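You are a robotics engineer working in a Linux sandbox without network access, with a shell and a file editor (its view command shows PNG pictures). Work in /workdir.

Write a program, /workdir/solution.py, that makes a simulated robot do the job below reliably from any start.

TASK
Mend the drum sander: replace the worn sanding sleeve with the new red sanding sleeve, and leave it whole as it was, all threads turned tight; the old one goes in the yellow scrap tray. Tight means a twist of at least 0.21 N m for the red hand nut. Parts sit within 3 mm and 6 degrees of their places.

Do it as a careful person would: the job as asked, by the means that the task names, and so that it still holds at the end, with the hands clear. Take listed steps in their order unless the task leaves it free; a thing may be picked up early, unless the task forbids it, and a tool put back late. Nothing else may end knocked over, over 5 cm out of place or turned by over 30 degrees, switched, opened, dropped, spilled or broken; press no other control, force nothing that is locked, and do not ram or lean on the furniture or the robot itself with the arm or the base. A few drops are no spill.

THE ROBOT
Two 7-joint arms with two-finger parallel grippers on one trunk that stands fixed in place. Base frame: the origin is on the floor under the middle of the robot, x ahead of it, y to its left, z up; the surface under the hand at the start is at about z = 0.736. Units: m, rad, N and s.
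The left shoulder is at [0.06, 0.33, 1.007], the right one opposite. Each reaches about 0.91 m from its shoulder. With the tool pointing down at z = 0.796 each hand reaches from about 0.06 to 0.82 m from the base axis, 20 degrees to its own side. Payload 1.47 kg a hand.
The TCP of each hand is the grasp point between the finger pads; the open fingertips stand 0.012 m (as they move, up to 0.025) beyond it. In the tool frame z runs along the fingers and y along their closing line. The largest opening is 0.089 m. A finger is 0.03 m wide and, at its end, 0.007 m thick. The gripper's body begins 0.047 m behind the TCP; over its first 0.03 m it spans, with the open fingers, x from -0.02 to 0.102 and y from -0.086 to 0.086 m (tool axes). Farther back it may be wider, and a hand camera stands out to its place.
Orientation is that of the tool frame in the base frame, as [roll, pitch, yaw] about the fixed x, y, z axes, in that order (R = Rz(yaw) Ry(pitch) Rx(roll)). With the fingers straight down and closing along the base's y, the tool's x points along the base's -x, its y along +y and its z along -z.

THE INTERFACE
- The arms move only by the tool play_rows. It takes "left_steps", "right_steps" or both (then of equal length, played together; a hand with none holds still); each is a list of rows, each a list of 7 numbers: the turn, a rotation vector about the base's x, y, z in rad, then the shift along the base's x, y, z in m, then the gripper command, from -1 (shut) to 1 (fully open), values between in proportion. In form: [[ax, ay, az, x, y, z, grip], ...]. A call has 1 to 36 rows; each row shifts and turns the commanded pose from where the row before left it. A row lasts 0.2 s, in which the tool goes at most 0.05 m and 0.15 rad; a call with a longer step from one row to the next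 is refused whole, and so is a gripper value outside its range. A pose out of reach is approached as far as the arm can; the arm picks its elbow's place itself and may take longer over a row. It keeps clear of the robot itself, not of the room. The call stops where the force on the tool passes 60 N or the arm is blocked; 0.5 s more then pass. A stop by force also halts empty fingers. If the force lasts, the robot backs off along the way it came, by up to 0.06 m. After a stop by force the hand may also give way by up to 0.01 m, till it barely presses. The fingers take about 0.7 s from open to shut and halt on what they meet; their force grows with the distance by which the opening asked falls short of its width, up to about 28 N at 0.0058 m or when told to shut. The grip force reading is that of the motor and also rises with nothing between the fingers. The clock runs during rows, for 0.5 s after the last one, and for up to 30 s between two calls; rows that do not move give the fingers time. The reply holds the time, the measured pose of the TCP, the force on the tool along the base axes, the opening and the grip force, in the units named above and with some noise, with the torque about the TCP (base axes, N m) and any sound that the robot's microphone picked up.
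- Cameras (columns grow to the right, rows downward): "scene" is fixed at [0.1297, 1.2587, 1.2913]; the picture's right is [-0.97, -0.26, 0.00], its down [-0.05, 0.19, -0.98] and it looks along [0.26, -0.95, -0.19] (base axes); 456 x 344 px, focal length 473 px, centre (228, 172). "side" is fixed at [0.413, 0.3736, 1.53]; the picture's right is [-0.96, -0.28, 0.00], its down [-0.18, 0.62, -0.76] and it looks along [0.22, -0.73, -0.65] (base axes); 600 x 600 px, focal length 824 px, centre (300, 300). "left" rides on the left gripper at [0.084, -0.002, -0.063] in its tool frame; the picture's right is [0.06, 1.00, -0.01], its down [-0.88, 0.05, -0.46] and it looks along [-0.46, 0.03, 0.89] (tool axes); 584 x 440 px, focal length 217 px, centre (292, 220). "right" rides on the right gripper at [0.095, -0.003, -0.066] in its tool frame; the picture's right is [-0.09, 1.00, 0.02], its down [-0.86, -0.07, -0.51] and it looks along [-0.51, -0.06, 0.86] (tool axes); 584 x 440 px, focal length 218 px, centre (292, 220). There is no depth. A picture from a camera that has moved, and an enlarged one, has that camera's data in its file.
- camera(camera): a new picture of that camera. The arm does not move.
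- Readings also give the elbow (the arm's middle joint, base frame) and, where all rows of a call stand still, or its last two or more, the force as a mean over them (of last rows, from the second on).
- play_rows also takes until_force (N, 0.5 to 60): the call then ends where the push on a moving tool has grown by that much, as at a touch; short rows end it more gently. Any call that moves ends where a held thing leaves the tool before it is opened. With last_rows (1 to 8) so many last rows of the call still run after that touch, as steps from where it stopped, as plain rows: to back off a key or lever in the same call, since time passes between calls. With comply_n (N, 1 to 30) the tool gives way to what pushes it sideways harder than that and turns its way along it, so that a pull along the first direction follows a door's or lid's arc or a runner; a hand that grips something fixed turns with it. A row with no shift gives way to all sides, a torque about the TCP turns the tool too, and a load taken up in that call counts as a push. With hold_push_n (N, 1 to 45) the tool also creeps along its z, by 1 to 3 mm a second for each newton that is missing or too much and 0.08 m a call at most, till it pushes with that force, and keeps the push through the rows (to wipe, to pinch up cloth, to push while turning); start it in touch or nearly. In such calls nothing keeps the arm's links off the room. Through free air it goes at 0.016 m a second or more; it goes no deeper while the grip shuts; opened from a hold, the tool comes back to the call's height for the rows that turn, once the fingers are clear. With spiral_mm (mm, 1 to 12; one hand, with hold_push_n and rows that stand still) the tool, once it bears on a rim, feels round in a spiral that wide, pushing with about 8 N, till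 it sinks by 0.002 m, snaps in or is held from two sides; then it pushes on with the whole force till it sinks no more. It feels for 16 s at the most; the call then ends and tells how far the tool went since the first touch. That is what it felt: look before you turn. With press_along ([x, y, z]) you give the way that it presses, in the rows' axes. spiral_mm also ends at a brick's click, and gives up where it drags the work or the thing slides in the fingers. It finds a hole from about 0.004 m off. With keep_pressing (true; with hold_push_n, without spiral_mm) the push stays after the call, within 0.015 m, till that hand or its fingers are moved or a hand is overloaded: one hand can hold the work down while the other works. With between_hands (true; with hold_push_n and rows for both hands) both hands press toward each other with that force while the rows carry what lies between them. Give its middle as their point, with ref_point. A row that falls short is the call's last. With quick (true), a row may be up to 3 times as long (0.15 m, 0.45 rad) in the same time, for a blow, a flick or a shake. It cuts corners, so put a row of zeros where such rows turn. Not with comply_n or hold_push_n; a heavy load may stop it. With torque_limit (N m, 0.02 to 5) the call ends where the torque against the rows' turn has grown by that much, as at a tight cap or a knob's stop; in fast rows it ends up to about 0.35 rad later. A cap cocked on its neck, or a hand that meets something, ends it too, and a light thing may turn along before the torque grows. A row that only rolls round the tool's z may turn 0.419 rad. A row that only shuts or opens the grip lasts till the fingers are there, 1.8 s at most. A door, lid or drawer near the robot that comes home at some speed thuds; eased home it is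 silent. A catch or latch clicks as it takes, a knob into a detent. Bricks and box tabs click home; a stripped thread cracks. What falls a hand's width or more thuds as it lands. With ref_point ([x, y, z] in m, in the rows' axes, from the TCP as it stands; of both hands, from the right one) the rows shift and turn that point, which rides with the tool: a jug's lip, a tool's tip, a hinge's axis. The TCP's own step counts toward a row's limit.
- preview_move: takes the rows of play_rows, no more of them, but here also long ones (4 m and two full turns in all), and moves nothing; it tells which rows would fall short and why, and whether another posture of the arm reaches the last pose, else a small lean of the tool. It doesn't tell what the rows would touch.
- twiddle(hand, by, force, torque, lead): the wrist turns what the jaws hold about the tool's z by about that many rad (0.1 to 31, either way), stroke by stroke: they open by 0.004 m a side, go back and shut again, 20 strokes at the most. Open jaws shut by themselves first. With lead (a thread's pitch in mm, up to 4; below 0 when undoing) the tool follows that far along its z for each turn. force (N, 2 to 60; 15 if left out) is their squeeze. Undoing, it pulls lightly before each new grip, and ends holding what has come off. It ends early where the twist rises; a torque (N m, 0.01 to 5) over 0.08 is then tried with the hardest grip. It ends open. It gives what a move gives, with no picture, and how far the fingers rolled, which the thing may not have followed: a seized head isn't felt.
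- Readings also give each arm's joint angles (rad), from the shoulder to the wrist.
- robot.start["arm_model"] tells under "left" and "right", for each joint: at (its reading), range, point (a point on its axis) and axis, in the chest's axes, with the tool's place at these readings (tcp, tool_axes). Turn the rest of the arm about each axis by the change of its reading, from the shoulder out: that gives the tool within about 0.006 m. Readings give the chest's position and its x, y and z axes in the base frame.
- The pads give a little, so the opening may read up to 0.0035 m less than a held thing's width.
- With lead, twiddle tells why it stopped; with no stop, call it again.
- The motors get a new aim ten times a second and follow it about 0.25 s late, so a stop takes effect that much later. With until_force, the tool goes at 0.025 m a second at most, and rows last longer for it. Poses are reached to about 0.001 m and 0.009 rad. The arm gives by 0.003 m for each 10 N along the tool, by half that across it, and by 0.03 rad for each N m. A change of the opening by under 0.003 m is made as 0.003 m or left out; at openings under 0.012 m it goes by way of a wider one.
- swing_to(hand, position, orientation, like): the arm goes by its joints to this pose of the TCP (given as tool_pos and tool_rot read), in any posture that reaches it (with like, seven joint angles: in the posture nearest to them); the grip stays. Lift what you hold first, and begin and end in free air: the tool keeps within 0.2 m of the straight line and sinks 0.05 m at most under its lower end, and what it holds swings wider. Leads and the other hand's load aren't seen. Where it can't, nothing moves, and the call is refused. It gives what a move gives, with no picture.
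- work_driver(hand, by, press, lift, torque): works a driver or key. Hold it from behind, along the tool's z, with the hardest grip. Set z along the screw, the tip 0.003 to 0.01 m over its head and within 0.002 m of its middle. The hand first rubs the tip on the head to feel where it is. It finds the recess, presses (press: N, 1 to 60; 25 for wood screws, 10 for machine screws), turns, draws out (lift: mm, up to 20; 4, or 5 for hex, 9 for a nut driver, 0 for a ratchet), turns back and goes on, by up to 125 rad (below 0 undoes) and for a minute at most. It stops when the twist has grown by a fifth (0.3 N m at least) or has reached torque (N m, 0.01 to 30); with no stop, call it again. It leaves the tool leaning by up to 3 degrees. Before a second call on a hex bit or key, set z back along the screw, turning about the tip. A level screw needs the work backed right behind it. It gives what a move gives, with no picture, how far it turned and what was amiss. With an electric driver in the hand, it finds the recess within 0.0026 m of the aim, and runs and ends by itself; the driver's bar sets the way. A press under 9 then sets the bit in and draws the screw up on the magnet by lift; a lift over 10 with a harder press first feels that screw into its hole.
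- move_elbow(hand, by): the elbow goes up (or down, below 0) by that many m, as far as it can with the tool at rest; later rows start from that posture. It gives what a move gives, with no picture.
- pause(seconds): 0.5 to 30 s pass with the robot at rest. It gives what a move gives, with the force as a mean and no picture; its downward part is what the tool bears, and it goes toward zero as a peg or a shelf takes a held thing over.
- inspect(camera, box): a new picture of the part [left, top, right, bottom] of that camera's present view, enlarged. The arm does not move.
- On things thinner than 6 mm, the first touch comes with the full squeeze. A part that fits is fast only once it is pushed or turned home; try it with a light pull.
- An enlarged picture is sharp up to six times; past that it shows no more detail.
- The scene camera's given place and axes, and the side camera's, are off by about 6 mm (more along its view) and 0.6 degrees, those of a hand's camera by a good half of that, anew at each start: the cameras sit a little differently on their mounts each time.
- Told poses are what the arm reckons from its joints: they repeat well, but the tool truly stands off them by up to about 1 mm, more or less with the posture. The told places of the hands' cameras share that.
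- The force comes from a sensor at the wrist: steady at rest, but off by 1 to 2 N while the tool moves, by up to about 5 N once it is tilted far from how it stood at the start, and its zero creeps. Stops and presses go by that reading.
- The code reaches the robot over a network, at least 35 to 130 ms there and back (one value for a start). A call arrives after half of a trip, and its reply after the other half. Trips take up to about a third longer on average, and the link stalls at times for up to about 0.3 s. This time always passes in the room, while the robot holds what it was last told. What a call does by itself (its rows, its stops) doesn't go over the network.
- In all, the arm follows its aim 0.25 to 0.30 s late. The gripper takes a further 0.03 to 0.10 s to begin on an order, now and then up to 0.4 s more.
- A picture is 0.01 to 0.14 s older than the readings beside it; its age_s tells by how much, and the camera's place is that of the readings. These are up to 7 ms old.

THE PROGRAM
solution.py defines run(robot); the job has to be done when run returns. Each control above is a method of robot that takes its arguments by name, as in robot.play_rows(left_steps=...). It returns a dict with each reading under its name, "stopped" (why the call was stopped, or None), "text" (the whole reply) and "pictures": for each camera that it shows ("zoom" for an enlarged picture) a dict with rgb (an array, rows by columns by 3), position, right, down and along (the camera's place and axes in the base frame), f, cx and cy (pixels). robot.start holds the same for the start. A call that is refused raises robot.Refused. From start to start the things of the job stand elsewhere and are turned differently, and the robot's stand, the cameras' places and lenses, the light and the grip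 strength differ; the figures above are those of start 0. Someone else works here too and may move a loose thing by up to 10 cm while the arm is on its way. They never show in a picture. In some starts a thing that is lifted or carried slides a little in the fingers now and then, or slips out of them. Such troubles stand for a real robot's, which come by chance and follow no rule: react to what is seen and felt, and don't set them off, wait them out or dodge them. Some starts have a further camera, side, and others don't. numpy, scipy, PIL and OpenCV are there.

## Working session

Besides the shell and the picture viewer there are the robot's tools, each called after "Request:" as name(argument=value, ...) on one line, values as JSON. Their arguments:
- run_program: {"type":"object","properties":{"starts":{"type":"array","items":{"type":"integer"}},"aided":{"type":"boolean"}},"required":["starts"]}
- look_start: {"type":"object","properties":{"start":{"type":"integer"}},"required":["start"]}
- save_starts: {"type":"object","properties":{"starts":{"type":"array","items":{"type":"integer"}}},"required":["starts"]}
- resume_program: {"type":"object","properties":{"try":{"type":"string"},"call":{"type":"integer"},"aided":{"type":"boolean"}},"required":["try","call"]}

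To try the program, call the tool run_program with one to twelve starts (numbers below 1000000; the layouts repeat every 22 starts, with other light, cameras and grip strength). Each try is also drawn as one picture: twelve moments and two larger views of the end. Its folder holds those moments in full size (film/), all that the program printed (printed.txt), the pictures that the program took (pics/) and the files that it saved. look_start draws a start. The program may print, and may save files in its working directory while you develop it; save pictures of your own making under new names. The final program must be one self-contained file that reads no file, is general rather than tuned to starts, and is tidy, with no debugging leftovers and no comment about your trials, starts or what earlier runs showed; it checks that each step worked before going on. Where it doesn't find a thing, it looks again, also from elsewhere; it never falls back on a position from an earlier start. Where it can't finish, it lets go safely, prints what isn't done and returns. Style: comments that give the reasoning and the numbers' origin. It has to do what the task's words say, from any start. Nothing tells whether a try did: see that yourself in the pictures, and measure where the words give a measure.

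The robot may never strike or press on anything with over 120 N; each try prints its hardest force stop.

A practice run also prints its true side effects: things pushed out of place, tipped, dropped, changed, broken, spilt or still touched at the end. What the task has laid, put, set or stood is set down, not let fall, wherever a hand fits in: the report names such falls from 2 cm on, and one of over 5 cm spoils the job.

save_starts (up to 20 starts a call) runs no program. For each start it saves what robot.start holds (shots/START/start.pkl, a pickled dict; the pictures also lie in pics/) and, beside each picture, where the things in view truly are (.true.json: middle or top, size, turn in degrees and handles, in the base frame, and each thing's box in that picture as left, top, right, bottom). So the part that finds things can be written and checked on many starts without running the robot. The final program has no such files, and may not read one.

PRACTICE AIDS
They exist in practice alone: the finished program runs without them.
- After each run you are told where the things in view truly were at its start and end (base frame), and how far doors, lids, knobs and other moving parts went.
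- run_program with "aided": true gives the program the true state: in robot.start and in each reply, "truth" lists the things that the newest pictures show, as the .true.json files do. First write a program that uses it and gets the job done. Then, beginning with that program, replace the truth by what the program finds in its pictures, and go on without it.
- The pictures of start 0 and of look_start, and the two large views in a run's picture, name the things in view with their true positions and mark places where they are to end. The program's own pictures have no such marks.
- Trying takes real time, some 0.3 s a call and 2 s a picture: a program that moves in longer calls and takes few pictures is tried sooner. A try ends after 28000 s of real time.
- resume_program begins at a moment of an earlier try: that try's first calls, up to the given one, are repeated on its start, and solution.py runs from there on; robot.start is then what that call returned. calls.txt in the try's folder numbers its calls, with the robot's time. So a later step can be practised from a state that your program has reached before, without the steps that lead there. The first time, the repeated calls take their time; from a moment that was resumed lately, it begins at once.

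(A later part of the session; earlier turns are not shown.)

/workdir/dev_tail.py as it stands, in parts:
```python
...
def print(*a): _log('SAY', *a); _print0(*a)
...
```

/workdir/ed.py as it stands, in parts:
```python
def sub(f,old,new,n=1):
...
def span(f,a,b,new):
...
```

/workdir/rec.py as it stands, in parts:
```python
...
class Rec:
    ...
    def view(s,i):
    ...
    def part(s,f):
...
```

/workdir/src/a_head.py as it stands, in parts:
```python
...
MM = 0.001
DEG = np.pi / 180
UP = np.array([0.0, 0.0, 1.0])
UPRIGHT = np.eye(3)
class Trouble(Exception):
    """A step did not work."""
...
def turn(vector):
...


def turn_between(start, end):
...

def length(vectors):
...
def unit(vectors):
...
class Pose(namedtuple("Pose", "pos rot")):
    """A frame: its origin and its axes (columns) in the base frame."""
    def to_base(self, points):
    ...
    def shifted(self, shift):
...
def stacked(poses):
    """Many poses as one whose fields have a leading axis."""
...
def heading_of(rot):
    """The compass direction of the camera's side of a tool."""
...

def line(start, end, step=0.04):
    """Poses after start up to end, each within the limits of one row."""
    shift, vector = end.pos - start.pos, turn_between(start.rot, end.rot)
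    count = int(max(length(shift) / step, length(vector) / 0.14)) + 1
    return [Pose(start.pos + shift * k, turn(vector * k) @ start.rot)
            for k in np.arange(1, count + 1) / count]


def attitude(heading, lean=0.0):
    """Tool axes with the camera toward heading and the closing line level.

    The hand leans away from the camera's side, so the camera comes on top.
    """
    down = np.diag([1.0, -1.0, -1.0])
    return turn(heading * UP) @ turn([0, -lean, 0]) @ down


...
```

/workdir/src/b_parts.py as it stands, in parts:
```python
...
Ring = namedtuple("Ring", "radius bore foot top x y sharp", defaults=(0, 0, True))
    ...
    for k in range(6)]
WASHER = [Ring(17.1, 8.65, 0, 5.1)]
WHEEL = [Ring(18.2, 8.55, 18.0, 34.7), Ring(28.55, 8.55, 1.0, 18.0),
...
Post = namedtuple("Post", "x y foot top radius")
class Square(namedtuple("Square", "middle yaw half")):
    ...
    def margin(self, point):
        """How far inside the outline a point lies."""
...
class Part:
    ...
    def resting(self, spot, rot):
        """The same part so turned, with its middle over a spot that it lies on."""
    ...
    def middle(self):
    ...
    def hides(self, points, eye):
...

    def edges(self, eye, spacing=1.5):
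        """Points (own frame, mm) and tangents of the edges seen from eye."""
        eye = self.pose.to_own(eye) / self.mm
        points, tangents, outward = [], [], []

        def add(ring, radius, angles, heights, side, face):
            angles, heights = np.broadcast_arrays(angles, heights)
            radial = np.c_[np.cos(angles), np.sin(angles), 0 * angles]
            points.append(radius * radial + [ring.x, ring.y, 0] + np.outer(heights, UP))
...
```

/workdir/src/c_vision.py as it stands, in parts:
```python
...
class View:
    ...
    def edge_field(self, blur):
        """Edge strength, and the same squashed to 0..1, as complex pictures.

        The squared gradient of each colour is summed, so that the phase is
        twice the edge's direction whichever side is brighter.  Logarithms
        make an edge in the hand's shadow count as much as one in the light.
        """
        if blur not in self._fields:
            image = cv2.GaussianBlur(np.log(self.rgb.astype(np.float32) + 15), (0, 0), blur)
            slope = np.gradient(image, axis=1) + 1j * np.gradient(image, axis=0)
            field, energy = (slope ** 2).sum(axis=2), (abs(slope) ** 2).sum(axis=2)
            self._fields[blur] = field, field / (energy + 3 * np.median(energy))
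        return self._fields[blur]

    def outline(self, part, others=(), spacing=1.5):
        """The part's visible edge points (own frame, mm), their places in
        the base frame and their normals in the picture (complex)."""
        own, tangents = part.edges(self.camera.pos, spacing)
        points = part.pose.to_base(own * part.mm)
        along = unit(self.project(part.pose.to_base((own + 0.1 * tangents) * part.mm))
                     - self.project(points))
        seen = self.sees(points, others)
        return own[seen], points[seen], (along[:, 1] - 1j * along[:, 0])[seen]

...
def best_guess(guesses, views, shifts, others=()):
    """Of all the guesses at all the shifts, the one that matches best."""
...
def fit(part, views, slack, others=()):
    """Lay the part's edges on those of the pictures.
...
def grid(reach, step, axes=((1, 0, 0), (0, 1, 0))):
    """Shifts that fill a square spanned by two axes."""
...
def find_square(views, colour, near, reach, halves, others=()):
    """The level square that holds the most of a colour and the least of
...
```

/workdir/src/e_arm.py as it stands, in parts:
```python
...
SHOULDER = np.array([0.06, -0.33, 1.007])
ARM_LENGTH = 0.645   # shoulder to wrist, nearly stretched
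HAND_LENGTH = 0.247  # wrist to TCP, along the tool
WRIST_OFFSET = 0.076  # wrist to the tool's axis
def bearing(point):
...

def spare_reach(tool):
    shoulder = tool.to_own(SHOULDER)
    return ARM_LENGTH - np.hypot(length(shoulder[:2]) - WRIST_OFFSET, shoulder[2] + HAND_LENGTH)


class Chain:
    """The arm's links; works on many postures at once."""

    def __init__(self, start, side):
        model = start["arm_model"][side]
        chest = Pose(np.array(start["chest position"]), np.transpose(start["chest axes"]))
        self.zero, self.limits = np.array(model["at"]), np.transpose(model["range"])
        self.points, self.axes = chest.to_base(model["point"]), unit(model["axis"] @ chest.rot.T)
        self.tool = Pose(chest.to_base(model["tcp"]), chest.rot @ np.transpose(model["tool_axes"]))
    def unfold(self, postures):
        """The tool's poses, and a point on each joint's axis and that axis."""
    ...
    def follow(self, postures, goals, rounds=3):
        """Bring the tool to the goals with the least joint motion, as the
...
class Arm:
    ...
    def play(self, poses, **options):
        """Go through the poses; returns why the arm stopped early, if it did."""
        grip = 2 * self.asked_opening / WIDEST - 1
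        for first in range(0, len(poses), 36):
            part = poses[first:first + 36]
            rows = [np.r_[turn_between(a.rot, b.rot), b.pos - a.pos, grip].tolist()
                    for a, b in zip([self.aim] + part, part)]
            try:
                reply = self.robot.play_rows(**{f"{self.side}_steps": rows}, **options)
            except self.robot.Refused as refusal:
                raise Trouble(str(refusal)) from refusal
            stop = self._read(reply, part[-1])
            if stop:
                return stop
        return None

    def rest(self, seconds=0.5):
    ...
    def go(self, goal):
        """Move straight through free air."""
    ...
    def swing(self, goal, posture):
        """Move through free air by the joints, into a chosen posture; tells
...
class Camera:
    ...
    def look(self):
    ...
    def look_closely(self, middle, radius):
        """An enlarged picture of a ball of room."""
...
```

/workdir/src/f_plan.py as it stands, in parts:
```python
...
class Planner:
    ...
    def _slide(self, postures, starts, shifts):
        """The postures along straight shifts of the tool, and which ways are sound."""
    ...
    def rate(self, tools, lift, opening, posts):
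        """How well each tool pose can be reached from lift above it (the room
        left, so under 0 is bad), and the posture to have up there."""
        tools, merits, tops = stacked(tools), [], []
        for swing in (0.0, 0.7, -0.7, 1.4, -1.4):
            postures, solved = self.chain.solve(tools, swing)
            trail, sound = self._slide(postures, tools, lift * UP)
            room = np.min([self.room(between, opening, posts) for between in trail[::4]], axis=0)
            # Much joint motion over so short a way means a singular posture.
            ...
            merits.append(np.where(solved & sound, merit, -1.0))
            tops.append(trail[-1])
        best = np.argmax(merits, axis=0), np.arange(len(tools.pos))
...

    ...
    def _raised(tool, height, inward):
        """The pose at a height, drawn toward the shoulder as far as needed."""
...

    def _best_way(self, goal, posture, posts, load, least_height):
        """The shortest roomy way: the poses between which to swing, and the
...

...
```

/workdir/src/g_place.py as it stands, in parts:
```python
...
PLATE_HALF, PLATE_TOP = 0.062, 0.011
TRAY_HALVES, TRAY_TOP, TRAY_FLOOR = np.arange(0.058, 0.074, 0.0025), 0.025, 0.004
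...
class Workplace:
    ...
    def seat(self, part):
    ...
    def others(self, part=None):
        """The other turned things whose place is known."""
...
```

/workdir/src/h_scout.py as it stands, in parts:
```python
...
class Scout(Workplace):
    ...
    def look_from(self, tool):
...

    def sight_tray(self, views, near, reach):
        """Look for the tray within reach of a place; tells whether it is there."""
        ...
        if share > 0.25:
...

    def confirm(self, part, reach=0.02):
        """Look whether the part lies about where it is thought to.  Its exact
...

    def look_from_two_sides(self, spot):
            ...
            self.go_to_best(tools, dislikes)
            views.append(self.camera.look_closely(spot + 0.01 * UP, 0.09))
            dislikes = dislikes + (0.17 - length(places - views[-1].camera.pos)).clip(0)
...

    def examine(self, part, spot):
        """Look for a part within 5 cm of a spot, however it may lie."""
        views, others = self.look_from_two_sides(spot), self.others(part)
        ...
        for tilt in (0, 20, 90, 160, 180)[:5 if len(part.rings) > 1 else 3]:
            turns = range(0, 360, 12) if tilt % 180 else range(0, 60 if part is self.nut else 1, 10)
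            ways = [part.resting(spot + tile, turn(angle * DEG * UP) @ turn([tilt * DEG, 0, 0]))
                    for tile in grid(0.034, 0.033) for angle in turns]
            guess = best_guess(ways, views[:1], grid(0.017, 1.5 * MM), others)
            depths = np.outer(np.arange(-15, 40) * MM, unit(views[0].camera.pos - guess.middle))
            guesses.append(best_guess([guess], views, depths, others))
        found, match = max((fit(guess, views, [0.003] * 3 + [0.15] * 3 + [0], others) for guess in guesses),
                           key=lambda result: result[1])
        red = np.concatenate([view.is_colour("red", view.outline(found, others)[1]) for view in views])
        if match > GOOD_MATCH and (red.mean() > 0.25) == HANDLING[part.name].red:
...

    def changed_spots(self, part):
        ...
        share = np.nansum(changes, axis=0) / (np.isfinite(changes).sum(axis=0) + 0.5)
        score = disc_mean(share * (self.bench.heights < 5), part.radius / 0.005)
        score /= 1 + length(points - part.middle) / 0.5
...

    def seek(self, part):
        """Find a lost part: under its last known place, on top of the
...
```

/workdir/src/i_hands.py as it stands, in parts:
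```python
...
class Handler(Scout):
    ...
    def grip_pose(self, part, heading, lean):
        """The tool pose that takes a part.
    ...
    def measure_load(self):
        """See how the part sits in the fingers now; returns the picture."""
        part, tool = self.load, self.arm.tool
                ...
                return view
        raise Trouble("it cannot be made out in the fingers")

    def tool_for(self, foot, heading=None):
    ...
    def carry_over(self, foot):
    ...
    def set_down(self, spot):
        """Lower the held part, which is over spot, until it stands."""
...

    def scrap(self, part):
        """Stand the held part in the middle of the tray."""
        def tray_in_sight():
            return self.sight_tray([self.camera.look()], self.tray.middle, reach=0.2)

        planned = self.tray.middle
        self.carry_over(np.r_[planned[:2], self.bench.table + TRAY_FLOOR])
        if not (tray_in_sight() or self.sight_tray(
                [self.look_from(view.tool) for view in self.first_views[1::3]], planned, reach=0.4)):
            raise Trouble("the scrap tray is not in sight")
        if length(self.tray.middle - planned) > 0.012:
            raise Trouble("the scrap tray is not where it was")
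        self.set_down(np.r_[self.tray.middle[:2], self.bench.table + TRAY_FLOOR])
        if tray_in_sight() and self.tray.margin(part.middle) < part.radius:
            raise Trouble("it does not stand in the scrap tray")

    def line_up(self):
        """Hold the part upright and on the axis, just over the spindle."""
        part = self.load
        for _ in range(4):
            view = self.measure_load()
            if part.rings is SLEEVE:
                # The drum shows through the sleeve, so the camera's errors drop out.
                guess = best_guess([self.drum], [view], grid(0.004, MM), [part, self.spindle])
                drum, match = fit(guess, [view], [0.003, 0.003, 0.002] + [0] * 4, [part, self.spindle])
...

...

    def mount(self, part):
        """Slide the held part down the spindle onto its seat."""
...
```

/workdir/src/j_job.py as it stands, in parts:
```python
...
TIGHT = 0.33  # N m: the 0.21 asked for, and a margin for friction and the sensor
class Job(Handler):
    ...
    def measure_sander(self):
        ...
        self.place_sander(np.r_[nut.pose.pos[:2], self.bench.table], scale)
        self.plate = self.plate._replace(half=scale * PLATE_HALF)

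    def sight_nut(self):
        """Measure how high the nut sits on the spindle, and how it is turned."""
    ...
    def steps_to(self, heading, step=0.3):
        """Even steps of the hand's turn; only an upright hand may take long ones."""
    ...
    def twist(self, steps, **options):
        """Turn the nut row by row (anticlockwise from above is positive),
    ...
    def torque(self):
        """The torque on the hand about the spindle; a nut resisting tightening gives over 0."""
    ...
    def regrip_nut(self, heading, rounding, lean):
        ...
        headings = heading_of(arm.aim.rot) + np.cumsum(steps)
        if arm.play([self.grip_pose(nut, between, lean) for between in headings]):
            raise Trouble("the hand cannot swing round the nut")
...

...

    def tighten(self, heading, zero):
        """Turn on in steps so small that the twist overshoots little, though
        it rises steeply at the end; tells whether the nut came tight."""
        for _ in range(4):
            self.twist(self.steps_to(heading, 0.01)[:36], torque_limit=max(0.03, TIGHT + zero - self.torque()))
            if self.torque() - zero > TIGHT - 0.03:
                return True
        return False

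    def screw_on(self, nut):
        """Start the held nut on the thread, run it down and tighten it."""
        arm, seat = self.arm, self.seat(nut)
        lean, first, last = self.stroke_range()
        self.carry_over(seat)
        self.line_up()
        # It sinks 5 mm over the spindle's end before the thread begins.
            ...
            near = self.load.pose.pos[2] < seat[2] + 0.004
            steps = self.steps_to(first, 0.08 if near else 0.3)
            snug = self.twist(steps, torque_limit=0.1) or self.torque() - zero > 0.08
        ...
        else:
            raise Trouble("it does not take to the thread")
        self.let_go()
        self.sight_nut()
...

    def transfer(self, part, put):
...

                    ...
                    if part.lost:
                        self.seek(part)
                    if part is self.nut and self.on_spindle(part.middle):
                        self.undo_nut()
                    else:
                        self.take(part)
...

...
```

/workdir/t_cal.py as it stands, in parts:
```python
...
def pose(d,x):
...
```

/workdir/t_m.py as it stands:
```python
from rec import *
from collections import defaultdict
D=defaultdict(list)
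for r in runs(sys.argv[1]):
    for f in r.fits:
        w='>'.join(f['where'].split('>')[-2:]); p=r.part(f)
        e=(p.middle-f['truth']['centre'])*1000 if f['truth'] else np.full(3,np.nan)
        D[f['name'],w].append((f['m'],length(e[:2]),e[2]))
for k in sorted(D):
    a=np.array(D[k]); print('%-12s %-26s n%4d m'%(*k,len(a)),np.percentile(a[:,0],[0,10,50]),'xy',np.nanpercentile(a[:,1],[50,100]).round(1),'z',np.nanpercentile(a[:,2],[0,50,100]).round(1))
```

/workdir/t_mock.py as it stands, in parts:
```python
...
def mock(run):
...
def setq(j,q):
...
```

```bash
cd /workdir && cp -r src src_014 && python3 - <<'E'
from ed import *
# --- vision
span('c_vision.py','        The squared gradient of each colour','    def outline(','''        The squared gradient of each colour is summed, so that the phase is
        twice the edge's direction whichever side is brighter.  Logarithms
        make an edge in the hand's shadow count as much as one in the light.
        Steel may differ from the table in hue alone, so for the squashed
        picture brightness and two hues are each set against their own grain.
        """
        if blur not in self._fields:
            image = cv2.GaussianBlur(np.log(self.rgb.astype(np.float32) + 15), (0, 0), blur)
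            slope = np.gradient(image, axis=1) + 1j * np.gradient(image, axis=0)
            mixed = slope @ np.float32([[1, 1, 1], [1, 0, -2], [1, -1, 1]])
            mixed /= np.median(abs(mixed), axis=(0, 1)) + 1e-5
            energy = (abs(mixed) ** 2).sum(axis=2)
            self._fields[blur] = ((slope ** 2).sum(axis=2),
                                  (mixed ** 2).sum(axis=2) / (energy + 2 * np.median(energy) + 1e-5))
        return self._fields[blur]

''')
sub('b_parts.py','WASHER = [Ring(17.1, 8.65, 0, 5.1)]','WASHER = [Ring(17.0, 8.6, 0, 5.1)]')
sub('b_parts.py','''    def edges(self, eye''','''    def overlap(self, others):
        """The share of the part that would lie inside the others."""
        circle = np.exp(1j * np.arange(12) * 30 * DEG)
        core = self.pose.to_base(self.mm * np.array(
            [[ring.x + spot.real, ring.y + spot.imag, (ring.foot + ring.top) / 2]
             for ring in self.rings[:3] for spot in circle * (ring.radius + ring.bore) / 2]))
        return np.any([other.hides(core, core + 1e-5) for other in others], axis=0).mean()

    def edges(self, eye''')
# --- arm
span('e_arm.py','def spare_reach','class Chain','''def spare_reach(tool):
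    shoulder = np.einsum("...i,...ij->...j", SHOULDER - tool.pos, tool.rot)
    return ARM_LENGTH - np.hypot(length(shoulder[..., :2]) - WRIST_OFFSET, shoulder[..., 2] + HAND_LENGTH)


''')
span('a_head.py','def line(','def attitude','''def between(start, end, share):
    return Pose(start.pos + share * (end.pos - start.pos),
                turn(share * turn_between(start.rot, end.rot)) @ start.rot)


def line(start, end, step=0.04):
    """Poses after start up to end, each within the limits of one row."""
    count = 1 + int(max(length(end.pos - start.pos) / step, length(turn_between(start.rot, end.rot)) / 0.14))
    return [between(start, end, share) for share in np.arange(1, count + 1) / count]


''')
# --- planner
span('f_plan.py','            room = np.min([self.room(between','            tops.append','''            room = np.min([self.room(step, opening, posts) for step in trail[::4]], axis=0)
            # Much joint motion over so short a way means a singular posture,
            # and a twisted forearm is awkward to come out of.
            unrest = abs(np.diff(trail, axis=0)).sum(axis=0).max(axis=1)
            awkward = 3 * (unrest - 0.6).clip(0) + abs(swing) + (abs(trail[-1, :, 4]) - 0.7).clip(0)
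            sound &= solved & (spare_reach(tools.shifted(lift * UP)) > 0.004)
            merits.append(np.where(sound, np.minimum(room, self.WANTED) - 0.005 * awkward, -1.0))
''')
span('f_plan.py','    def _best_way',None,'''    def _split(self, firsts, lasts, pieces):
        """Postures that cut swings into pieces that end on the straight way,
        which of the swings are sound, and how far the hand nods in a piece."""
        ends = [self.chain.unfold(postures)[0] for postures in (firsts, lasts)]
        stops, sound = map(np.array, zip(*[
            self.chain.follow(firsts + share * (lasts - firsts), between(*ends, share), rounds=10)
            for share in np.linspace(0, 1, pieces + 1)]))
        nods = []
        for one, other in zip(stops, stops[1:]):
            ups = [self.chain.unfold(postures)[0].rot[:, 2] for postures in np.linspace(one, other, 3)]
            nods.append(length(ups[1] - unit(ups[0] + ups[2])))
        return stops, sound[1:].all(axis=0), np.max(nods, axis=0)

    def _best_way(self, goal, posture, posts, load, least_height, pieces):
        """The shortest roomy way: its cost (infinite if there is none), the
        poses between which to swing, and the postures to swing into."""
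        arm, table = self.arm, self.bench.table
        posts = posts + [Post(0, 0, 0, table + 0.01, np.inf)]
        ways = [(self._raised(arm.aim, height, first), self._raised(goal, height, second))
                for height in table + np.arange(least_height, 0.45, 0.03)
                for first, second in ((0, 0), (0.08, 0), (0, 0.08), (0.08, 0.08), (0.16, 0.16))]
        (up, up_sound), (down, down_sound) = (
            self._slide(np.tile(joints, (len(ways), 1)), end, stacked(vias).pos - end.pos)
            for joints, end, vias in zip((arm.joints, posture), (arm.aim, goal), zip(*ways)))
        stops, sound, nod = self._split(up[-1], down[-1], pieces)
        across = [np.linspace(one, other, 40 // pieces) for one, other in zip(stops, stops[1:])]
        trail = np.concatenate([up, *across, down[::-1]])
        room = self.room(trail.reshape(-1, 7), arm.opening, posts, load).reshape(trail.shape[:2])
        path = self.chain.unfold(trail.reshape(-1, 7))[0].pos.reshape(len(trail), -1, 3)
        steps = length(np.diff(path, axis=0)) + 0.05 * abs(np.diff(trail, axis=0)).max(axis=2)
        tight = (1 - np.minimum(room[1:], room[:-1]) / self.WANTED).clip(0)
        # A way may be as tight as its ends are, but no tighter.  The robot
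        # refuses a swing that sags by 0.05 m or tilts a load by 7 degrees.
        heights = path[len(up):-len(down), :, 2]
        sound &= up_sound & down_sound & (room.min(axis=0) > min(room[0, 0], room[-1, 0], 0.009) - 0.003)
        sound &= (heights.min(axis=0) > heights[[0, -1]].min(axis=0) - 0.035) & (not load or nod < 5 * DEG)
        costs = np.where(sound, (steps * (1 + 40 * tight ** 2)).sum(axis=0) + 0.02 * pieces, np.inf)
        best = costs.argmin()
        return costs[best], ways[best], stops[1:, best]

    def travel(self, goal, posture, posts, load=None):
        """Go up, swing over and go down; tells whether there was a way."""
        for least_height in (0.12, 0.25, 0.35):
            cost, ends, stops = min((self._best_way(goal, posture, posts, load, least_height, pieces)
                                     for pieces in ((1, 4) if load else (1,))), key=lambda way: way[0])
            if np.isinf(cost):
                break
            if length(ends[0].pos - self.arm.aim.pos) > MM:
                self.arm.go(ends[0])
            if all(self.arm.swing(between(*ends, (k + 1) / len(stops)), stop) for k, stop in enumerate(stops)):
                self.arm.go(goal)
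                return True
        return False


''')
# --- scout
span('h_scout.py','    def sight_tray','    def confirm','''    def sight_tray(self, views, near, reach, least=0.25):
        """Look for the tray within reach of a place; tells whether at least
        that share of it shows there."""
        tray, share = find_square(views, "yellow", near, reach, TRAY_HALVES, self.others())
        if share > least:
            self.tray = tray
        return share > least

''')
sub('h_scout.py','look_closely(spot + 0.01 * UP, 0.09)','look_closely(spot + 0.01 * UP, 0.125)')
sub('h_scout.py','"""Look for a part within 5 cm of a spot, however it may lie."""','"""Look for a part round a spot: flat within 11 cm, or any way up within 5 cm."""')
span('h_scout.py','            turns = range(0, 360, 12)','            guess = best_guess(ways','''            if tilt % 180:
                turns, tiles = range(0, 360, 12), grid(0.034, 0.033)
            else:
                turns, tiles = range(0, 60 if part is self.nut else 1, 10), grid(0.1, 0.033)
            ways = [part.resting(spot + tile, turn(angle * DEG * UP) @ turn([tilt * DEG, 0, 0]))
                    for tile in tiles for angle in turns]
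''')
span('h_scout.py','        found, match = max((fit(guess','        red = np.conc','''        fits = [fit(guess, views, [0.003] * 3 + [0.15] * 3 + [0], others) for guess in guesses]
        found, match = max(((found, match - found.overlap(others)) for found, match in fits),
                           key=lambda result: result[1])
''')
sub('h_scout.py','share * (self.bench.heights < 5)','share * np.kron(self.bench.heights < 5, np.ones((2, 2)))')
# --- hands
sub('i_hands.py','"""See how the part sits in the fingers now; returns the picture."""','"""See how the part sits in the fingers now; returns the picture, if it shows that."""')
sub('i_hands.py','''        raise Trouble("it cannot be made out in the fingers")
''','''        return None
''')
sub('i_hands.py','''            view = self.measure_load()
''','''            view = self.measure_load()
            if not view:
                raise Trouble("it cannot be made out in the fingers")
''')
span('i_hands.py','    def scrap(','    def line_up','''    def scrap(self, part):
        """Stand the held part in the middle of the tray."""
        def floor():
            return np.r_[self.tray.middle[:2], self.bench.table + TRAY_FLOOR]

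        def tray_in_sight():
            # From this close, fingers and sleeve hide most of it.
            return self.sight_tray([self.camera.look()], self.tray.middle, reach=0.11, least=0.1)

        planned = floor()
        self.carry_over(planned)
        if not tray_in_sight() or length(floor() - planned) > 0.015:
            views = [self.look_from(view.tool) for view in self.first_views[1::3]]
            if not self.sight_tray(views, self.tray.middle, reach=0.4):
                raise Trouble("the scrap tray is not in sight")
            self.carry_over(floor())
        self.set_down(floor())
        if not tray_in_sight() or self.tray.margin(part.middle) < part.radius - 0.005:
            raise Trouble("it does not stand in the scrap tray")

''')
sub('i_hands.py','''    def mount(self, part):''','''    def is_seated(self, part):
        return length(part.pose.pos - self.seat(part)) < 0.003 and part.tilt < 4 * DEG

    def mount(self, part):''')
# --- job
sub('j_job.py','''        self.plate = self.plate._replace(half=scale * PLATE_HALF)
''','''        self.plate = self.plate._replace(half=scale * PLATE_HALF)
        self.parts["new sleeve"].pose.pos[2] = self.bench.table
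''')
sub('j_job.py','self.grip_pose(nut, between, lean) for between in headings','self.grip_pose(nut, passed, lean) for passed in headings')
span('j_job.py','    def tighten','    def screw_on','''    def tighten(self, heading, zero):
        """Turn on in steps so small that the twist overshoots little, though
        it rises steeply at the end; tells whether the nut came tight."""
        for _ in range(4):
            missing = TIGHT - (self.torque() - zero)
            if missing < 0.05 or self.twist(self.steps_to(heading, 0.01)[:36], torque_limit=missing):
                break
        # That stop relaxes the arm, so the twist is built up again and read at rest.
        for _ in range(8):
            if self.torque() - zero > TIGHT:
                return True
            self.twist([-0.008, 0, 0])
        return False

''')
span('j_job.py','            steps = self.steps_to(first, 0.08','        else:\n            raise Trouble("it does not take','''            before = heading_of(arm.aim.rot)
            stop = self.twist(self.steps_to(first, 0.08 if near else 0.3), torque_limit=0.1)
            snug = stop or self.torque() - zero > 0.08
            turned += max(before - heading_of(arm.aim.rot), 1.0)
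''')
sub('j_job.py','''                        self.seek(part)
''','''                        self.seek(part)
                    if put == self.mount and self.is_seated(part):
                        return None
''')
E
./build.sh; sed -n '/def settle/,/def feel/p' src/e_arm.py | head -3; grep -h "travel>swing\|travel>go" runs/014_start12/log.txt | wc -l
```

```text
2009 solution.py
    def settle(self, goal, tolerance=(0.5, 0.5, 1.0)):
        """Go to a pose, and try to come within so many mm along each axis."""
        self.go(goal)
86
```

```bash
cd /workdir && cat > t_pl.py <<'E'
from t_mock import *
for run,pos,h,q in (('014_start3',[.5893,-.257,.893],23,[1.2,-1.,-.4,.5]),('014_start8',[.5854,-.086,.885],40,[0,-1.3,-.5,1.0]),('014_start1',[.534,-.566,.88],-42,[-.3,1.3,-.5,-1.])):
    j,r=mock(run); c=j.arm.chain; g=Pose(np.array(pos),attitude(h*DEG,49*DEG))
    Q,ok=c.follow(np.array([[bearing(g.pos-HAND_LENGTH*g.rot[:,2])-q[0],.2,q[0],2.2,*q[1:]]]),stacked([g]),20); setq(j,Q[0]); print(run,Q,ok)
    for n in ('flange','spacer','brush wheel','washer','hand nut'): j.parts[n].lost=True
    j.arm.opening=.05; j.hold=j.parts['new sleeve'],j.arm.tool; j.parts['new sleeve'].pose=Pose(j.arm.tool.pos+[.007,-.001,-.0625],UPRIGHT)
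    j.arm.go=lambda g:print('go',g.pos)
    def sw(g,p): print('swing',g.pos,p,length(c.unfold(p[None])[0].pos-g.pos)); return True
    j.arm.swing=sw; t=time.time()
    j.carry_over(j.seat(j.parts['new sleeve'])); print(time.time()-t)
E
python3 t_pl.py
```

```text
014_start3 [[-0.88  0.29  0.83  2.55 -0.51 -0.41 -0.  ]] [ True]
go [ 0.59 -0.26  1.02]
swing [ 0.62 -0.26  1.02] [-1.72  0.36  1.75  2.36 -0.77  0.05  0.32] [0.]
swing [ 0.64 -0.27  1.02] [-1.54  0.19  1.6   2.31 -0.35 -0.01  0.09] [0.]
swing [ 0.67 -0.27  1.02] [-0.66  0.09  0.76  2.23  0.06 -0.01 -0.14] [0.]
swing [ 0.7  -0.28  1.02] [ 0.12  0.15 -0.04  2.13 -0.    0.01  0.01] [0.]
go [ 0.7  -0.28  0.99]
0.5106403827667236
014_start8 [[ 0.29  0.36 -0.13  2.28 -1.   -0.51  0.6 ]] [ True]
swing [ 0.59 -0.03  0.98] [ 0.58  0.14 -0.06  2.29 -0.01 -0.15  0.02] [0.]
go [0.66 0.01 0.98]
0.42284131050109863
014_start1 [[-0.07  0.26 -0.13  2.51  0.81 -0.54 -0.33]] [ True]
swing [ 0.63 -0.26  0.98] [-0.11  0.02  0.24  2.42  0.01 -0.15 -0.01] [0.]
go [ 0.71 -0.25  0.98]
0.4044802188873291
```

Request:
run_program(starts=[4,6,7,13,14,15,16,17,18,19,20,21], aided=true)

```text
start 4: the program ran to its end; ended at 869 s after 473 calls; force stops 0; side effects: none; picture: runs/015_start4/film.png
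truly, at the start (base frame, m): steel flange middle [0.672, -0.08, 0.763], turned -90.0 degrees; steel flange middle [0.672, -0.08, 0.83], turned -90.0 degrees; small brush wheel middle [0.672, -0.08, 0.87], turned -90.0 degrees; thick washer middle [0.672, -0.08, 0.889], turned -90.0 degrees; red sanding sleeve middle [0.661, -0.224, 0.767], turned 33.0 degrees; red hand nut middle [0.672, -0.08, 0.906], turned -101.0 degrees; worn sanding sleeve middle [0.672, -0.08, 0.796], turned -90.0 degrees; yellow scrap tray top [0.659, -0.358, 0.742], turned -96.0 degrees; yellow scrap tray middle [0.659, -0.358, 0.753], turned -96.0 degrees
truly, at the end (base frame, m): steel flange middle [0.672, -0.08, 0.763], turned -90.0 degrees; steel flange middle [0.672, -0.08, 0.83], turned -75.0 degrees; small brush wheel middle [0.672, -0.08, 0.87], turned -89.0 degrees; thick washer middle [0.672, -0.08, 0.889], turned 11.0 degrees; red sanding sleeve middle [0.673, -0.08, 0.796], turned 76.0 degrees; red hand nut middle [0.672, -0.08, 0.903], turned 7.0 degrees; worn sanding sleeve middle [0.66, -0.359, 0.771], turned -160.0 degrees; yellow scrap tray top [0.66, -0.359, 0.742], turned -96.0 degrees
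flange: the fingers did not get it; trying again
The new sleeve is on, the nut is tight and the old sleeve is in the tray.

start 6: the program ran to its end; ended at 959 s after 534 calls; force stops 0; side effects: none; picture: runs/015_start6/film.png
truly, at the start (base frame, m): steel flange middle [0.646, -0.023, 0.771], turned -90.0 degrees; steel flange middle [0.646, -0.023, 0.838], turned -90.0 degrees; small brush wheel middle [0.646, -0.023, 0.878], turned -90.0 degrees; thick washer middle [0.646, -0.023, 0.897], turned -90.0 degrees; red sanding sleeve middle [0.678, 0.069, 0.775], turned -142.0 degrees; red hand nut middle [0.646, -0.023, 0.914], turned 173.0 degrees; worn sanding sleeve middle [0.646, -0.023, 0.804], turned -90.0 degrees; yellow scrap tray top [0.621, -0.307, 0.75], turned -96.0 degrees
truly, at the end (base frame, m): steel flange middle [0.646, -0.023, 0.771], turned -71.0 degrees; steel flange middle [0.646, -0.023, 0.838], turned -121.0 degrees; small brush wheel middle [0.646, -0.024, 0.878], turned -90.0 degrees; thick washer middle [0.646, -0.023, 0.897], turned -89.0 degrees; red sanding sleeve middle [0.646, -0.023, 0.804], turned -82.0 degrees; red hand nut middle [0.646, -0.023, 0.911], turned -113.0 degrees; worn sanding sleeve middle [0.62, -0.308, 0.779], turned -115.0 degrees; yellow scrap tray top [0.622, -0.307, 0.75], turned -96.0 degrees
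spacer: it slipped out of the fingers; trying again
spacer: it slipped out of the fingers; trying again
spacer: it slipped out of the fingers; trying again
spacer: it slipped out of the fingers; trying again
The new sleeve is on, the nut is tight and the old sleeve is in the tray.

start 7: the program ran to its end; ended at 859 s after 462 calls; force stops 0; side effects: none; picture: runs/015_start7/film.png
truly, at the start (base frame, m): steel flange middle [0.664, -0.08, 0.758], turned -89.0 degrees; steel flange middle [0.664, -0.08, 0.823], turned -89.0 degrees; small brush wheel middle [0.664, -0.08, 0.862], turned -89.0 degrees; thick washer middle [0.664, -0.08, 0.881], turned -89.0 degrees; red sanding sleeve middle [0.705, -0.258, 0.761], turned 21.0 degrees; red hand nut middle [0.664, -0.08, 0.897], turned 72.0 degrees; worn sanding sleeve middle [0.664, -0.08, 0.79], turned -89.0 degrees; yellow scrap tray top [0.517, -0.164, 0.737], turned 113.0 degrees; glue bottle middle [0.592, 0.11, 0.821], turned 96.0 degrees; yellow scrap tray middle [0.517, -0.164, 0.747], turned 113.0 degrees
truly, at the end (base frame, m): steel flange middle [0.665, -0.08, 0.758], turned -89.0 degrees; steel flange middle [0.665, -0.08, 0.823], turned -87.0 degrees; small brush wheel middle [0.664, -0.08, 0.862], turned -87.0 degrees; thick washer middle [0.665, -0.08, 0.881], turned -85.0 degrees; red sanding sleeve middle [0.665, -0.08, 0.79], turned 53.0 degrees; red hand nut middle [0.664, -0.08, 0.894], turned -170.0 degrees; worn sanding sleeve middle [0.518, -0.163, 0.765], turned 149.0 degrees; yellow scrap tray top [0.518, -0.164, 0.737], turned 113.0 degrees; yellow scrap tray middle [0.518, -0.164, 0.747], turned 113.0 degrees; glue bottle middle [0.592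, 0.11, 0.821], turned 96.0 degrees; water bottle middle [0.476, -0.417, 0.796], turned 58.0 degrees
The new sleeve is on, the nut is tight and the old sleeve is in the tray.

start 13: the program ran to its end; ended at 915 s after 515 calls; force stops 0; side effects: none; picture: runs/015_start13/film.png
truly, at the start (base frame, m): steel flange middle [0.676, -0.189, 0.757], turned -88.0 degrees; steel flange middle [0.676, -0.189, 0.824], turned -88.0 degrees; brass spacer middle [0.676, -0.189, 0.837], turned -88.0 degrees; small brush wheel middle [0.676, -0.189, 0.864], turned -88.0 degrees; thick washer middle [0.676, -0.189, 0.883], turned -88.0 degrees; red sanding sleeve middle [0.577, -0.22, 0.76], turned 13.0 degrees; red hand nut middle [0.676, -0.189, 0.897], turned 16.0 degrees; worn sanding sleeve middle [0.676, -0.189, 0.79], turned -88.0 degrees; yellow scrap tray top [0.666, -0.472, 0.735], turned -88.0 degrees; water bottle middle [0.581, -0.048, 0.795], turned 88.0 degrees; small spray bottle middle [0.444, -0.4, 0.844], turned 118.0 degrees; short silver stud middle [0.604, 0.251, 0.747], turned -88.0 degrees
truly, at the end (base frame, m): steel flange middle [0.676, -0.189, 0.757], turned -88.0 degrees; steel flange middle [0.676, -0.189, 0.824], turned -88.0 degrees; brass spacer middle [0.676, -0.189, 0.837], turned -90.0 degrees; small brush wheel middle [0.675, -0.189, 0.864], turned -89.0 degrees; thick washer middle [0.676, -0.189, 0.883], turned -104.0 degrees; red sanding sleeve middle [0.676, -0.189, 0.79], turned 84.0 degrees; red hand nut middle [0.676, -0.189, 0.897], turned 176.0 degrees; worn sanding sleeve middle [0.667, -0.473, 0.764], turned -159.0 degrees; yellow scrap tray top [0.666, -0.472, 0.735], turned -88.0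 degrees; water bottle middle [0.581, -0.048, 0.795], turned 88.0 degrees; small spray bottle middle [0.444, -0.4, 0.844], turned 118.0 degrees
new sleeve: it is not where it was; trying again
The new sleeve is on, the nut is tight and the old sleeve is in the tray.

start 14: the program ran to its end; ended at 631 s after 358 calls; force stops 0; side effects: none; picture: runs/015_start14/film.png
truly, at the start (base frame, m): steel flange middle [0.696, -0.214, 0.755], turned -92.0 degrees; steel flange middle [0.696, -0.214, 0.818], turned -92.0 degrees; small brush wheel middle [0.696, -0.214, 0.857], turned -92.0 degrees; thick washer middle [0.696, -0.214, 0.875], turned -92.0 degrees; red sanding sleeve middle [0.527, -0.221, 0.758], turned -113.0 degrees; red hand nut middle [0.696, -0.214, 0.89], turned -115.0 degrees; worn sanding sleeve middle [0.696, -0.214, 0.786], turned -92.0 degrees; yellow scrap tray top [0.691, -0.507, 0.735], turned -89.0 degrees
truly, at the end (base frame, m): steel flange middle [0.696, -0.214, 0.755], turned -92.0 degrees; steel flange middle [0.696, -0.214, 0.818], turned -92.0 degrees; small brush wheel middle [0.696, -0.214, 0.857], turned -92.0 degrees; thick washer middle [0.696, -0.214, 0.875], turned -92.0 degrees; red sanding sleeve middle [0.527, -0.221, 0.758], turned -113.0 degrees; red hand nut middle [0.43, 0.148, 0.741], turned -68.0 degrees; worn sanding sleeve middle [0.696, -0.214, 0.786], turned -92.0 degrees; yellow scrap tray top [0.691, -0.507, 0.735], turned -89.0 degrees
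the sander does not look as expected; looking again from elsewhere
the arm found no way to a viewpoint; looking again from elsewhere
hand nut: it did not come down where it should; trying again
hand nut: it did not come down where it should; trying again
hand nut: it did not come down where it should; trying again
hand nut: it did not come down where it should; trying again
hand nut: it did not come down where it should; trying again
hand nut: it did not come down where it should; trying again
hand nut: it did not come down where it should; trying again
hand nut: it did not come down where it should; trying again
hand nut: it did not come down where it should; trying again
hand nut: it did not come down where it should; trying again
Stopped: the hand nut could not be moved.
Not done: take off the hand nut, take off the washer, take off the brush wheel, take off the spacer, take off the flange, scrap the worn sleeve, put on the new sleeve, put on the flange, put on the spacer, put on the brush wheel, put on the washer, screw on the hand nut.

start 15: the program ran to its end; ended at 887 s after 506 calls; force stops 0; side effects: none; picture: runs/015_start15/film.png
truly, at the start (base frame, m): steel flange middle [0.663, -0.1, 0.764], turned -96.0 degrees; steel flange middle [0.663, -0.1, 0.829], turned -96.0 degrees; brass spacer middle [0.663, -0.1, 0.843], turned -96.0 degrees; small brush wheel middle [0.663, -0.1, 0.868], turned -96.0 degrees; thick washer middle [0.663, -0.1, 0.887], turned -96.0 degrees; red sanding sleeve middle [0.5, -0.224, 0.768], turned 75.0 degrees; red hand nut middle [0.663, -0.1, 0.901], turned -96.0 degrees; worn sanding sleeve middle [0.663, -0.1, 0.796], turned -96.0 degrees; yellow scrap tray top [0.642, -0.351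, 0.743], turned -79.0 degrees; glue bottle middle [0.412, -0.425, 0.827], turned -23.0 degrees; yellow scrap tray middle [0.642, -0.351, 0.755], turned -79.0 degrees
truly, at the end (base frame, m): steel flange middle [0.663, -0.1, 0.764], turned -95.0 degrees; steel flange middle [0.663, -0.1, 0.829], turned -95.0 degrees; brass spacer middle [0.663, -0.1, 0.843], turned -96.0 degrees; small brush wheel middle [0.663, -0.099, 0.868], turned -96.0 degrees; thick washer middle [0.663, -0.1, 0.887], turned -94.0 degrees; red sanding sleeve middle [0.663, -0.099, 0.796], turned -150.0 degrees; red hand nut middle [0.663, -0.1, 0.901], turned -144.0 degrees; worn sanding sleeve middle [0.643, -0.352, 0.772], turned -164.0 degrees; yellow scrap tray top [0.643, -0.352, 0.743], turned -79.0 degrees
The new sleeve is on, the nut is tight and the old sleeve is in the tray.

start 16: the program ran to its end; ended at 966 s after 535 calls; force stops 0; side effects: none; picture: runs/015_start16/film.png
truly, at the start (base frame, m): steel flange middle [0.657, -0.172, 0.762], turned -93.0 degrees; steel flange middle [0.657, -0.172, 0.828], turned -93.0 degrees; small brush wheel middle [0.657, -0.172, 0.869], turned -93.0 degrees; thick washer middle [0.657, -0.172, 0.888], turned -93.0 degrees; red sanding sleeve middle [0.582, -0.078, 0.765], turned -33.0 degrees; red hand nut middle [0.657, -0.172, 0.902], turned -93.0 degrees; worn sanding sleeve middle [0.657, -0.172, 0.795], turned -93.0 degrees; yellow scrap tray top [0.658, -0.425, 0.74], turned -90.0 degrees; small spray bottle middle [0.417, -0.485, 0.849], turned 91.0 degrees; water bottle middle [0.504, -0.24, 0.799], turned 77.0 degrees
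truly, at the end (base frame, m): steel flange middle [0.657, -0.171, 0.762], turned -92.0 degrees; steel flange middle [0.658, -0.172, 0.828], turned -151.0 degrees; small brush wheel middle [0.658, -0.171, 0.869], turned -92.0 degrees; thick washer middle [0.658, -0.172, 0.888], turned -68.0 degrees; red sanding sleeve middle [0.658, -0.172, 0.795], turned -41.0 degrees; red hand nut middle [0.657, -0.172, 0.902], turned -143.0 degrees; worn sanding sleeve middle [0.658, -0.424, 0.769], turned -116.0 degrees; yellow scrap tray top [0.658, -0.425, 0.74], turned -90.0 degrees; water bottle middle [0.504, -0.24, 0.799], turned 77.0 degrees; leaflet middle [0.86, -0.152, 0.862], turned -95.0 degrees
flange: it slipped out of the fingers; trying again
washer: the fingers did not get it; trying again
The new sleeve is on, the nut is tight and the old sleeve is in the tray.

start 17: the program ran to its end; ended at 741 s after 457 calls; force stops 0; side effects: none; picture: runs/015_start17/film.png
truly, at the start (base frame, m): steel flange middle [0.645, -0.027, 0.772], turned -91.0 degrees; steel flange middle [0.645, -0.027, 0.835], turned -91.0 degrees; brass spacer middle [0.645, -0.027, 0.848], turned -91.0 degrees; small brush wheel middle [0.645, -0.027, 0.874], turned -91.0 degrees; thick washer middle [0.645, -0.027, 0.892], turned -91.0 degrees; red sanding sleeve middle [0.65, 0.084, 0.775], turned 5.0 degrees; red hand nut middle [0.645, -0.027, 0.905], turned -91.0 degrees; worn sanding sleeve middle [0.645, -0.027, 0.803], turned -91.0 degrees; yellow scrap tray top [0.614, -0.294, 0.752], turned -100.0 degrees
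truly, at the end (base frame, m): steel flange middle [0.645, -0.027, 0.772], turned -91.0 degrees; steel flange middle [0.645, -0.027, 0.835], turned -151.0 degrees; brass spacer middle [0.339, -0.019, 0.757], turned -71.0 degrees; small brush wheel middle [0.51, -0.13, 0.763], turned -110.0 degrees; thick washer middle [0.471, -0.029, 0.75], turned -85.0 degrees; red sanding sleeve middle [0.645, -0.027, 0.803], turned 58.0 degrees; red hand nut middle [0.506, 0.057, 0.758], turned 161.0 degrees; worn sanding sleeve middle [0.613, -0.295, 0.779], turned -115.0 degrees; yellow scrap tray top [0.614, -0.294, 0.752], turned -100.0 degrees; leaflet middle [0.843, 0.069, 0.887], turned -97.0 degrees
spacer: the fingers did not get it; trying again
spacer: there is no free way for the hand; trying again
spacer: it is not where it was; trying again
spacer: there is no free way for the hand; trying again
spacer: there is no free way for the hand; trying again
spacer: there is no free way for the hand; trying again
spacer: there is no free way for the hand; trying again
spacer: there is no free way for the hand; trying again
spacer: there is no free way for the hand; trying again
spacer: there is no free way for the hand; trying again
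Stopped: the spacer could not be moved.
Not done: put on the spacer, put on the brush wheel, put on the washer, screw on the hand nut.

start 18: the program ran to its end; ended at 862 s after 456 calls; force stops 0; side effects: none; picture: runs/015_start18/film.png
truly, at the start (base frame, m): steel flange middle [0.671, -0.109, 0.774], turned -91.0 degrees; steel flange middle [0.671, -0.109, 0.842], turned -91.0 degrees; small brush wheel middle [0.671, -0.109, 0.882], turned -91.0 degrees; thick washer middle [0.671, -0.109, 0.901], turned -91.0 degrees; red sanding sleeve middle [0.637, -0.204, 0.778], turned 83.0 degrees; red hand nut middle [0.671, -0.109, 0.916], turned 76.0 degrees; worn sanding sleeve middle [0.671, -0.109, 0.808], turned -91.0 degrees; yellow scrap tray top [0.582, -0.348, 0.753], turned -86.0 degrees; wood stain tin middle [0.584, 0.064, 0.808], turned -75.0 degrees
truly, at the end (base frame, m): steel flange middle [0.672, -0.109, 0.774], turned -91.0 degrees; steel flange middle [0.672, -0.109, 0.842], turned -90.0 degrees; small brush wheel middle [0.671, -0.109, 0.882], turned -90.0 degrees; thick washer middle [0.672, -0.108, 0.901], turned -90.0 degrees; red sanding sleeve middle [0.672, -0.109, 0.808], turned 105.0 degrees; red hand nut middle [0.671, -0.109, 0.916], turned 153.0 degrees; worn sanding sleeve middle [0.582, -0.347, 0.782], turned -143.0 degrees; yellow scrap tray top [0.583, -0.348, 0.753], turned -86.0 degrees; wood stain tin middle [0.584, 0.064, 0.808], turned -75.0 degrees; yellow scrap tray middle [0.583, -0.348, 0.763], turned -86.0 degrees; leaflet middle [0.862, -0.218, 0.883], turned -92.0 degrees
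The new sleeve is on, the nut is tight and the old sleeve is in the tray.

start 19: the program ran to its end; ended at 364 s after 220 calls; force stops 0; side effects: none; picture: runs/015_start19/film.png
truly, at the start (base frame, m): steel flange middle [0.673, -0.138, 0.769], turned -93.0 degrees; steel flange middle [0.673, -0.138, 0.832], turned -93.0 degrees; brass spacer middle [0.673, -0.138, 0.845], turned -93.0 degrees; small brush wheel middle [0.673, -0.138, 0.87], turned -93.0 degrees; thick washer middle [0.673, -0.138, 0.888], turned -93.0 degrees; red sanding sleeve middle [0.697, -0.248, 0.772], turned 168.0 degrees; red hand nut middle [0.673, -0.138, 0.903], turned 73.0 degrees; worn sanding sleeve middle [0.673, -0.138, 0.8], turned -93.0 degrees; yellow scrap tray top [0.634, -0.402, 0.749], turned -85.0 degrees; water bottle middle [0.443, -0.359, 0.808], turned -27.0 degrees
truly, at the end (base frame, m): steel flange middle [0.673, -0.138, 0.769], turned -93.0 degrees; steel flange middle [0.673, -0.138, 0.832], turned -93.0 degrees; small brush wheel middle [0.674, -0.138, 0.87], turned -93.0 degrees; thick washer middle [0.674, -0.138, 0.888], turned -93.0 degrees; red sanding sleeve middle [0.697, -0.248, 0.772], turned 168.0 degrees; red hand nut middle [0.55, -0.042, 0.755], turned -149.0 degrees; worn sanding sleeve middle [0.673, -0.138, 0.8], turned -93.0 degrees; yellow scrap tray top [0.634, -0.402, 0.749], turned -85.0 degrees; wood stain tin middle [0.728, 0.153, 0.804], turned -21.0 degrees; short silver stud middle [0.641, 0.308, 0.76], turned -93.0 degrees; long gold stud middle [0.698, 0.305, 0.762], turned -93.0 degrees; short silver stud middle [0.644, 0.355, 0.76], turned -93.0 degrees
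washer: the fingers met something on the way down; trying again
washer: the fingers met something on the way down; trying again
washer: the fingers met something on the way down; trying again
washer: the fingers met something on the way down; trying again
washer: the fingers met something on the way down; trying again
washer: the fingers met something on the way down; trying again
washer: the fingers met something on the way down; trying again
washer: the fingers met something on the way down; trying again
washer: the fingers met something on the way down; trying again
washer: the fingers met something on the way down; trying again
Stopped: the washer could not be moved.
Not done: take off the washer, take off the brush wheel, take off the spacer, take off the flange, scrap the worn sleeve, put on the new sleeve, put on the flange, put on the spacer, put on the brush wheel, put on the washer, screw on the hand nut.

start 20: the program ran to its end; ended at 974 s after 569 calls; force stops 0; side effects: none; picture: runs/015_start20/film.png
truly, at the start (base frame, m): steel flange middle [0.692, -0.29, 0.766], turned -104.0 degrees; steel flange middle [0.692, -0.29, 0.831], turned -104.0 degrees; brass spacer middle [0.692, -0.29, 0.844], turned -104.0 degrees; small brush wheel middle [0.692, -0.29, 0.869], turned -104.0 degrees; thick washer middle [0.692, -0.29, 0.888], turned -104.0 degrees; red sanding sleeve middle [0.54, -0.275, 0.77], turned -131.0 degrees; red hand nut middle [0.692, -0.29, 0.901], turned -104.0 degrees; worn sanding sleeve middle [0.692, -0.29, 0.798], turned -104.0 degrees; yellow scrap tray top [0.593, -0.489, 0.745], turned -100.0 degrees; small spray bottle middle [0.576, -0.085, 0.854], turned 64.0 degrees
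truly, at the end (base frame, m): steel flange middle [0.692, -0.29, 0.766], turned -104.0 degrees; steel flange middle [0.692, -0.29, 0.831], turned -103.0 degrees; brass spacer middle [0.692, -0.29, 0.844], turned -102.0 degrees; small brush wheel middle [0.692, -0.289, 0.869], turned -101.0 degrees; thick washer middle [0.692, -0.29, 0.888], turned 169.0 degrees; red sanding sleeve middle [0.693, -0.29, 0.798], turned -120.0 degrees; red hand nut middle [0.692, -0.29, 0.901], turned -37.0 degrees; worn sanding sleeve middle [0.592, -0.49, 0.773], turned -153.0 degrees; yellow scrap tray top [0.593, -0.489, 0.745], turned -100.0 degrees; small spray bottle middle [0.576, -0.085, 0.854], turned 64.0 degrees
new sleeve: there is no free way for the hand; trying again
new sleeve: there is no free way for the hand; trying again
washer: it slipped out of the fingers; trying again
The new sleeve is on, the nut is tight and the old sleeve is in the tray.

start 21: the program ran to its end; ended at 912 s after 495 calls; force stops 0; side effects: none; picture: runs/015_start21/film.png
truly, at the start (base frame, m): steel flange middle [0.692, -0.178, 0.756], turned -97.0 degrees; steel flange middle [0.692, -0.178, 0.821], turned -97.0 degrees; small brush wheel middle [0.692, -0.178, 0.86], turned -97.0 degrees; thick washer middle [0.692, -0.178, 0.878], turned -97.0 degrees; red sanding sleeve middle [0.667, -0.26, 0.759], turned -11.0 degrees; red hand nut middle [0.692, -0.178, 0.892], turned -97.0 degrees; worn sanding sleeve middle [0.692, -0.178, 0.788], turned -97.0 degrees; yellow scrap tray top [0.629, -0.448, 0.735], turned -91.0 degrees; small spray bottle middle [0.398, -0.517, 0.843], turned 112.0 degrees; wood stain tin middle [0.665, 0.039, 0.79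], turned 157.0 degrees; yellow scrap tray middle [0.629, -0.448, 0.745], turned -91.0 degrees
truly, at the end (base frame, m): steel flange middle [0.693, -0.178, 0.756], turned -97.0 degrees; steel flange middle [0.693, -0.178, 0.821], turned -96.0 degrees; small brush wheel middle [0.693, -0.178, 0.86], turned -97.0 degrees; thick washer middle [0.693, -0.177, 0.878], turned -113.0 degrees; red sanding sleeve middle [0.693, -0.178, 0.788], turned -79.0 degrees; red hand nut middle [0.692, -0.178, 0.892], turned 169.0 degrees; worn sanding sleeve middle [0.628, -0.45, 0.763], turned 147.0 degrees; yellow scrap tray top [0.629, -0.448, 0.735], turned -91.0 degrees; wood stain tin middle [0.665, 0.039, 0.79], turned 157.0 degrees
The new sleeve is on, the nut is tight and the old sleeve is in the tray.
```

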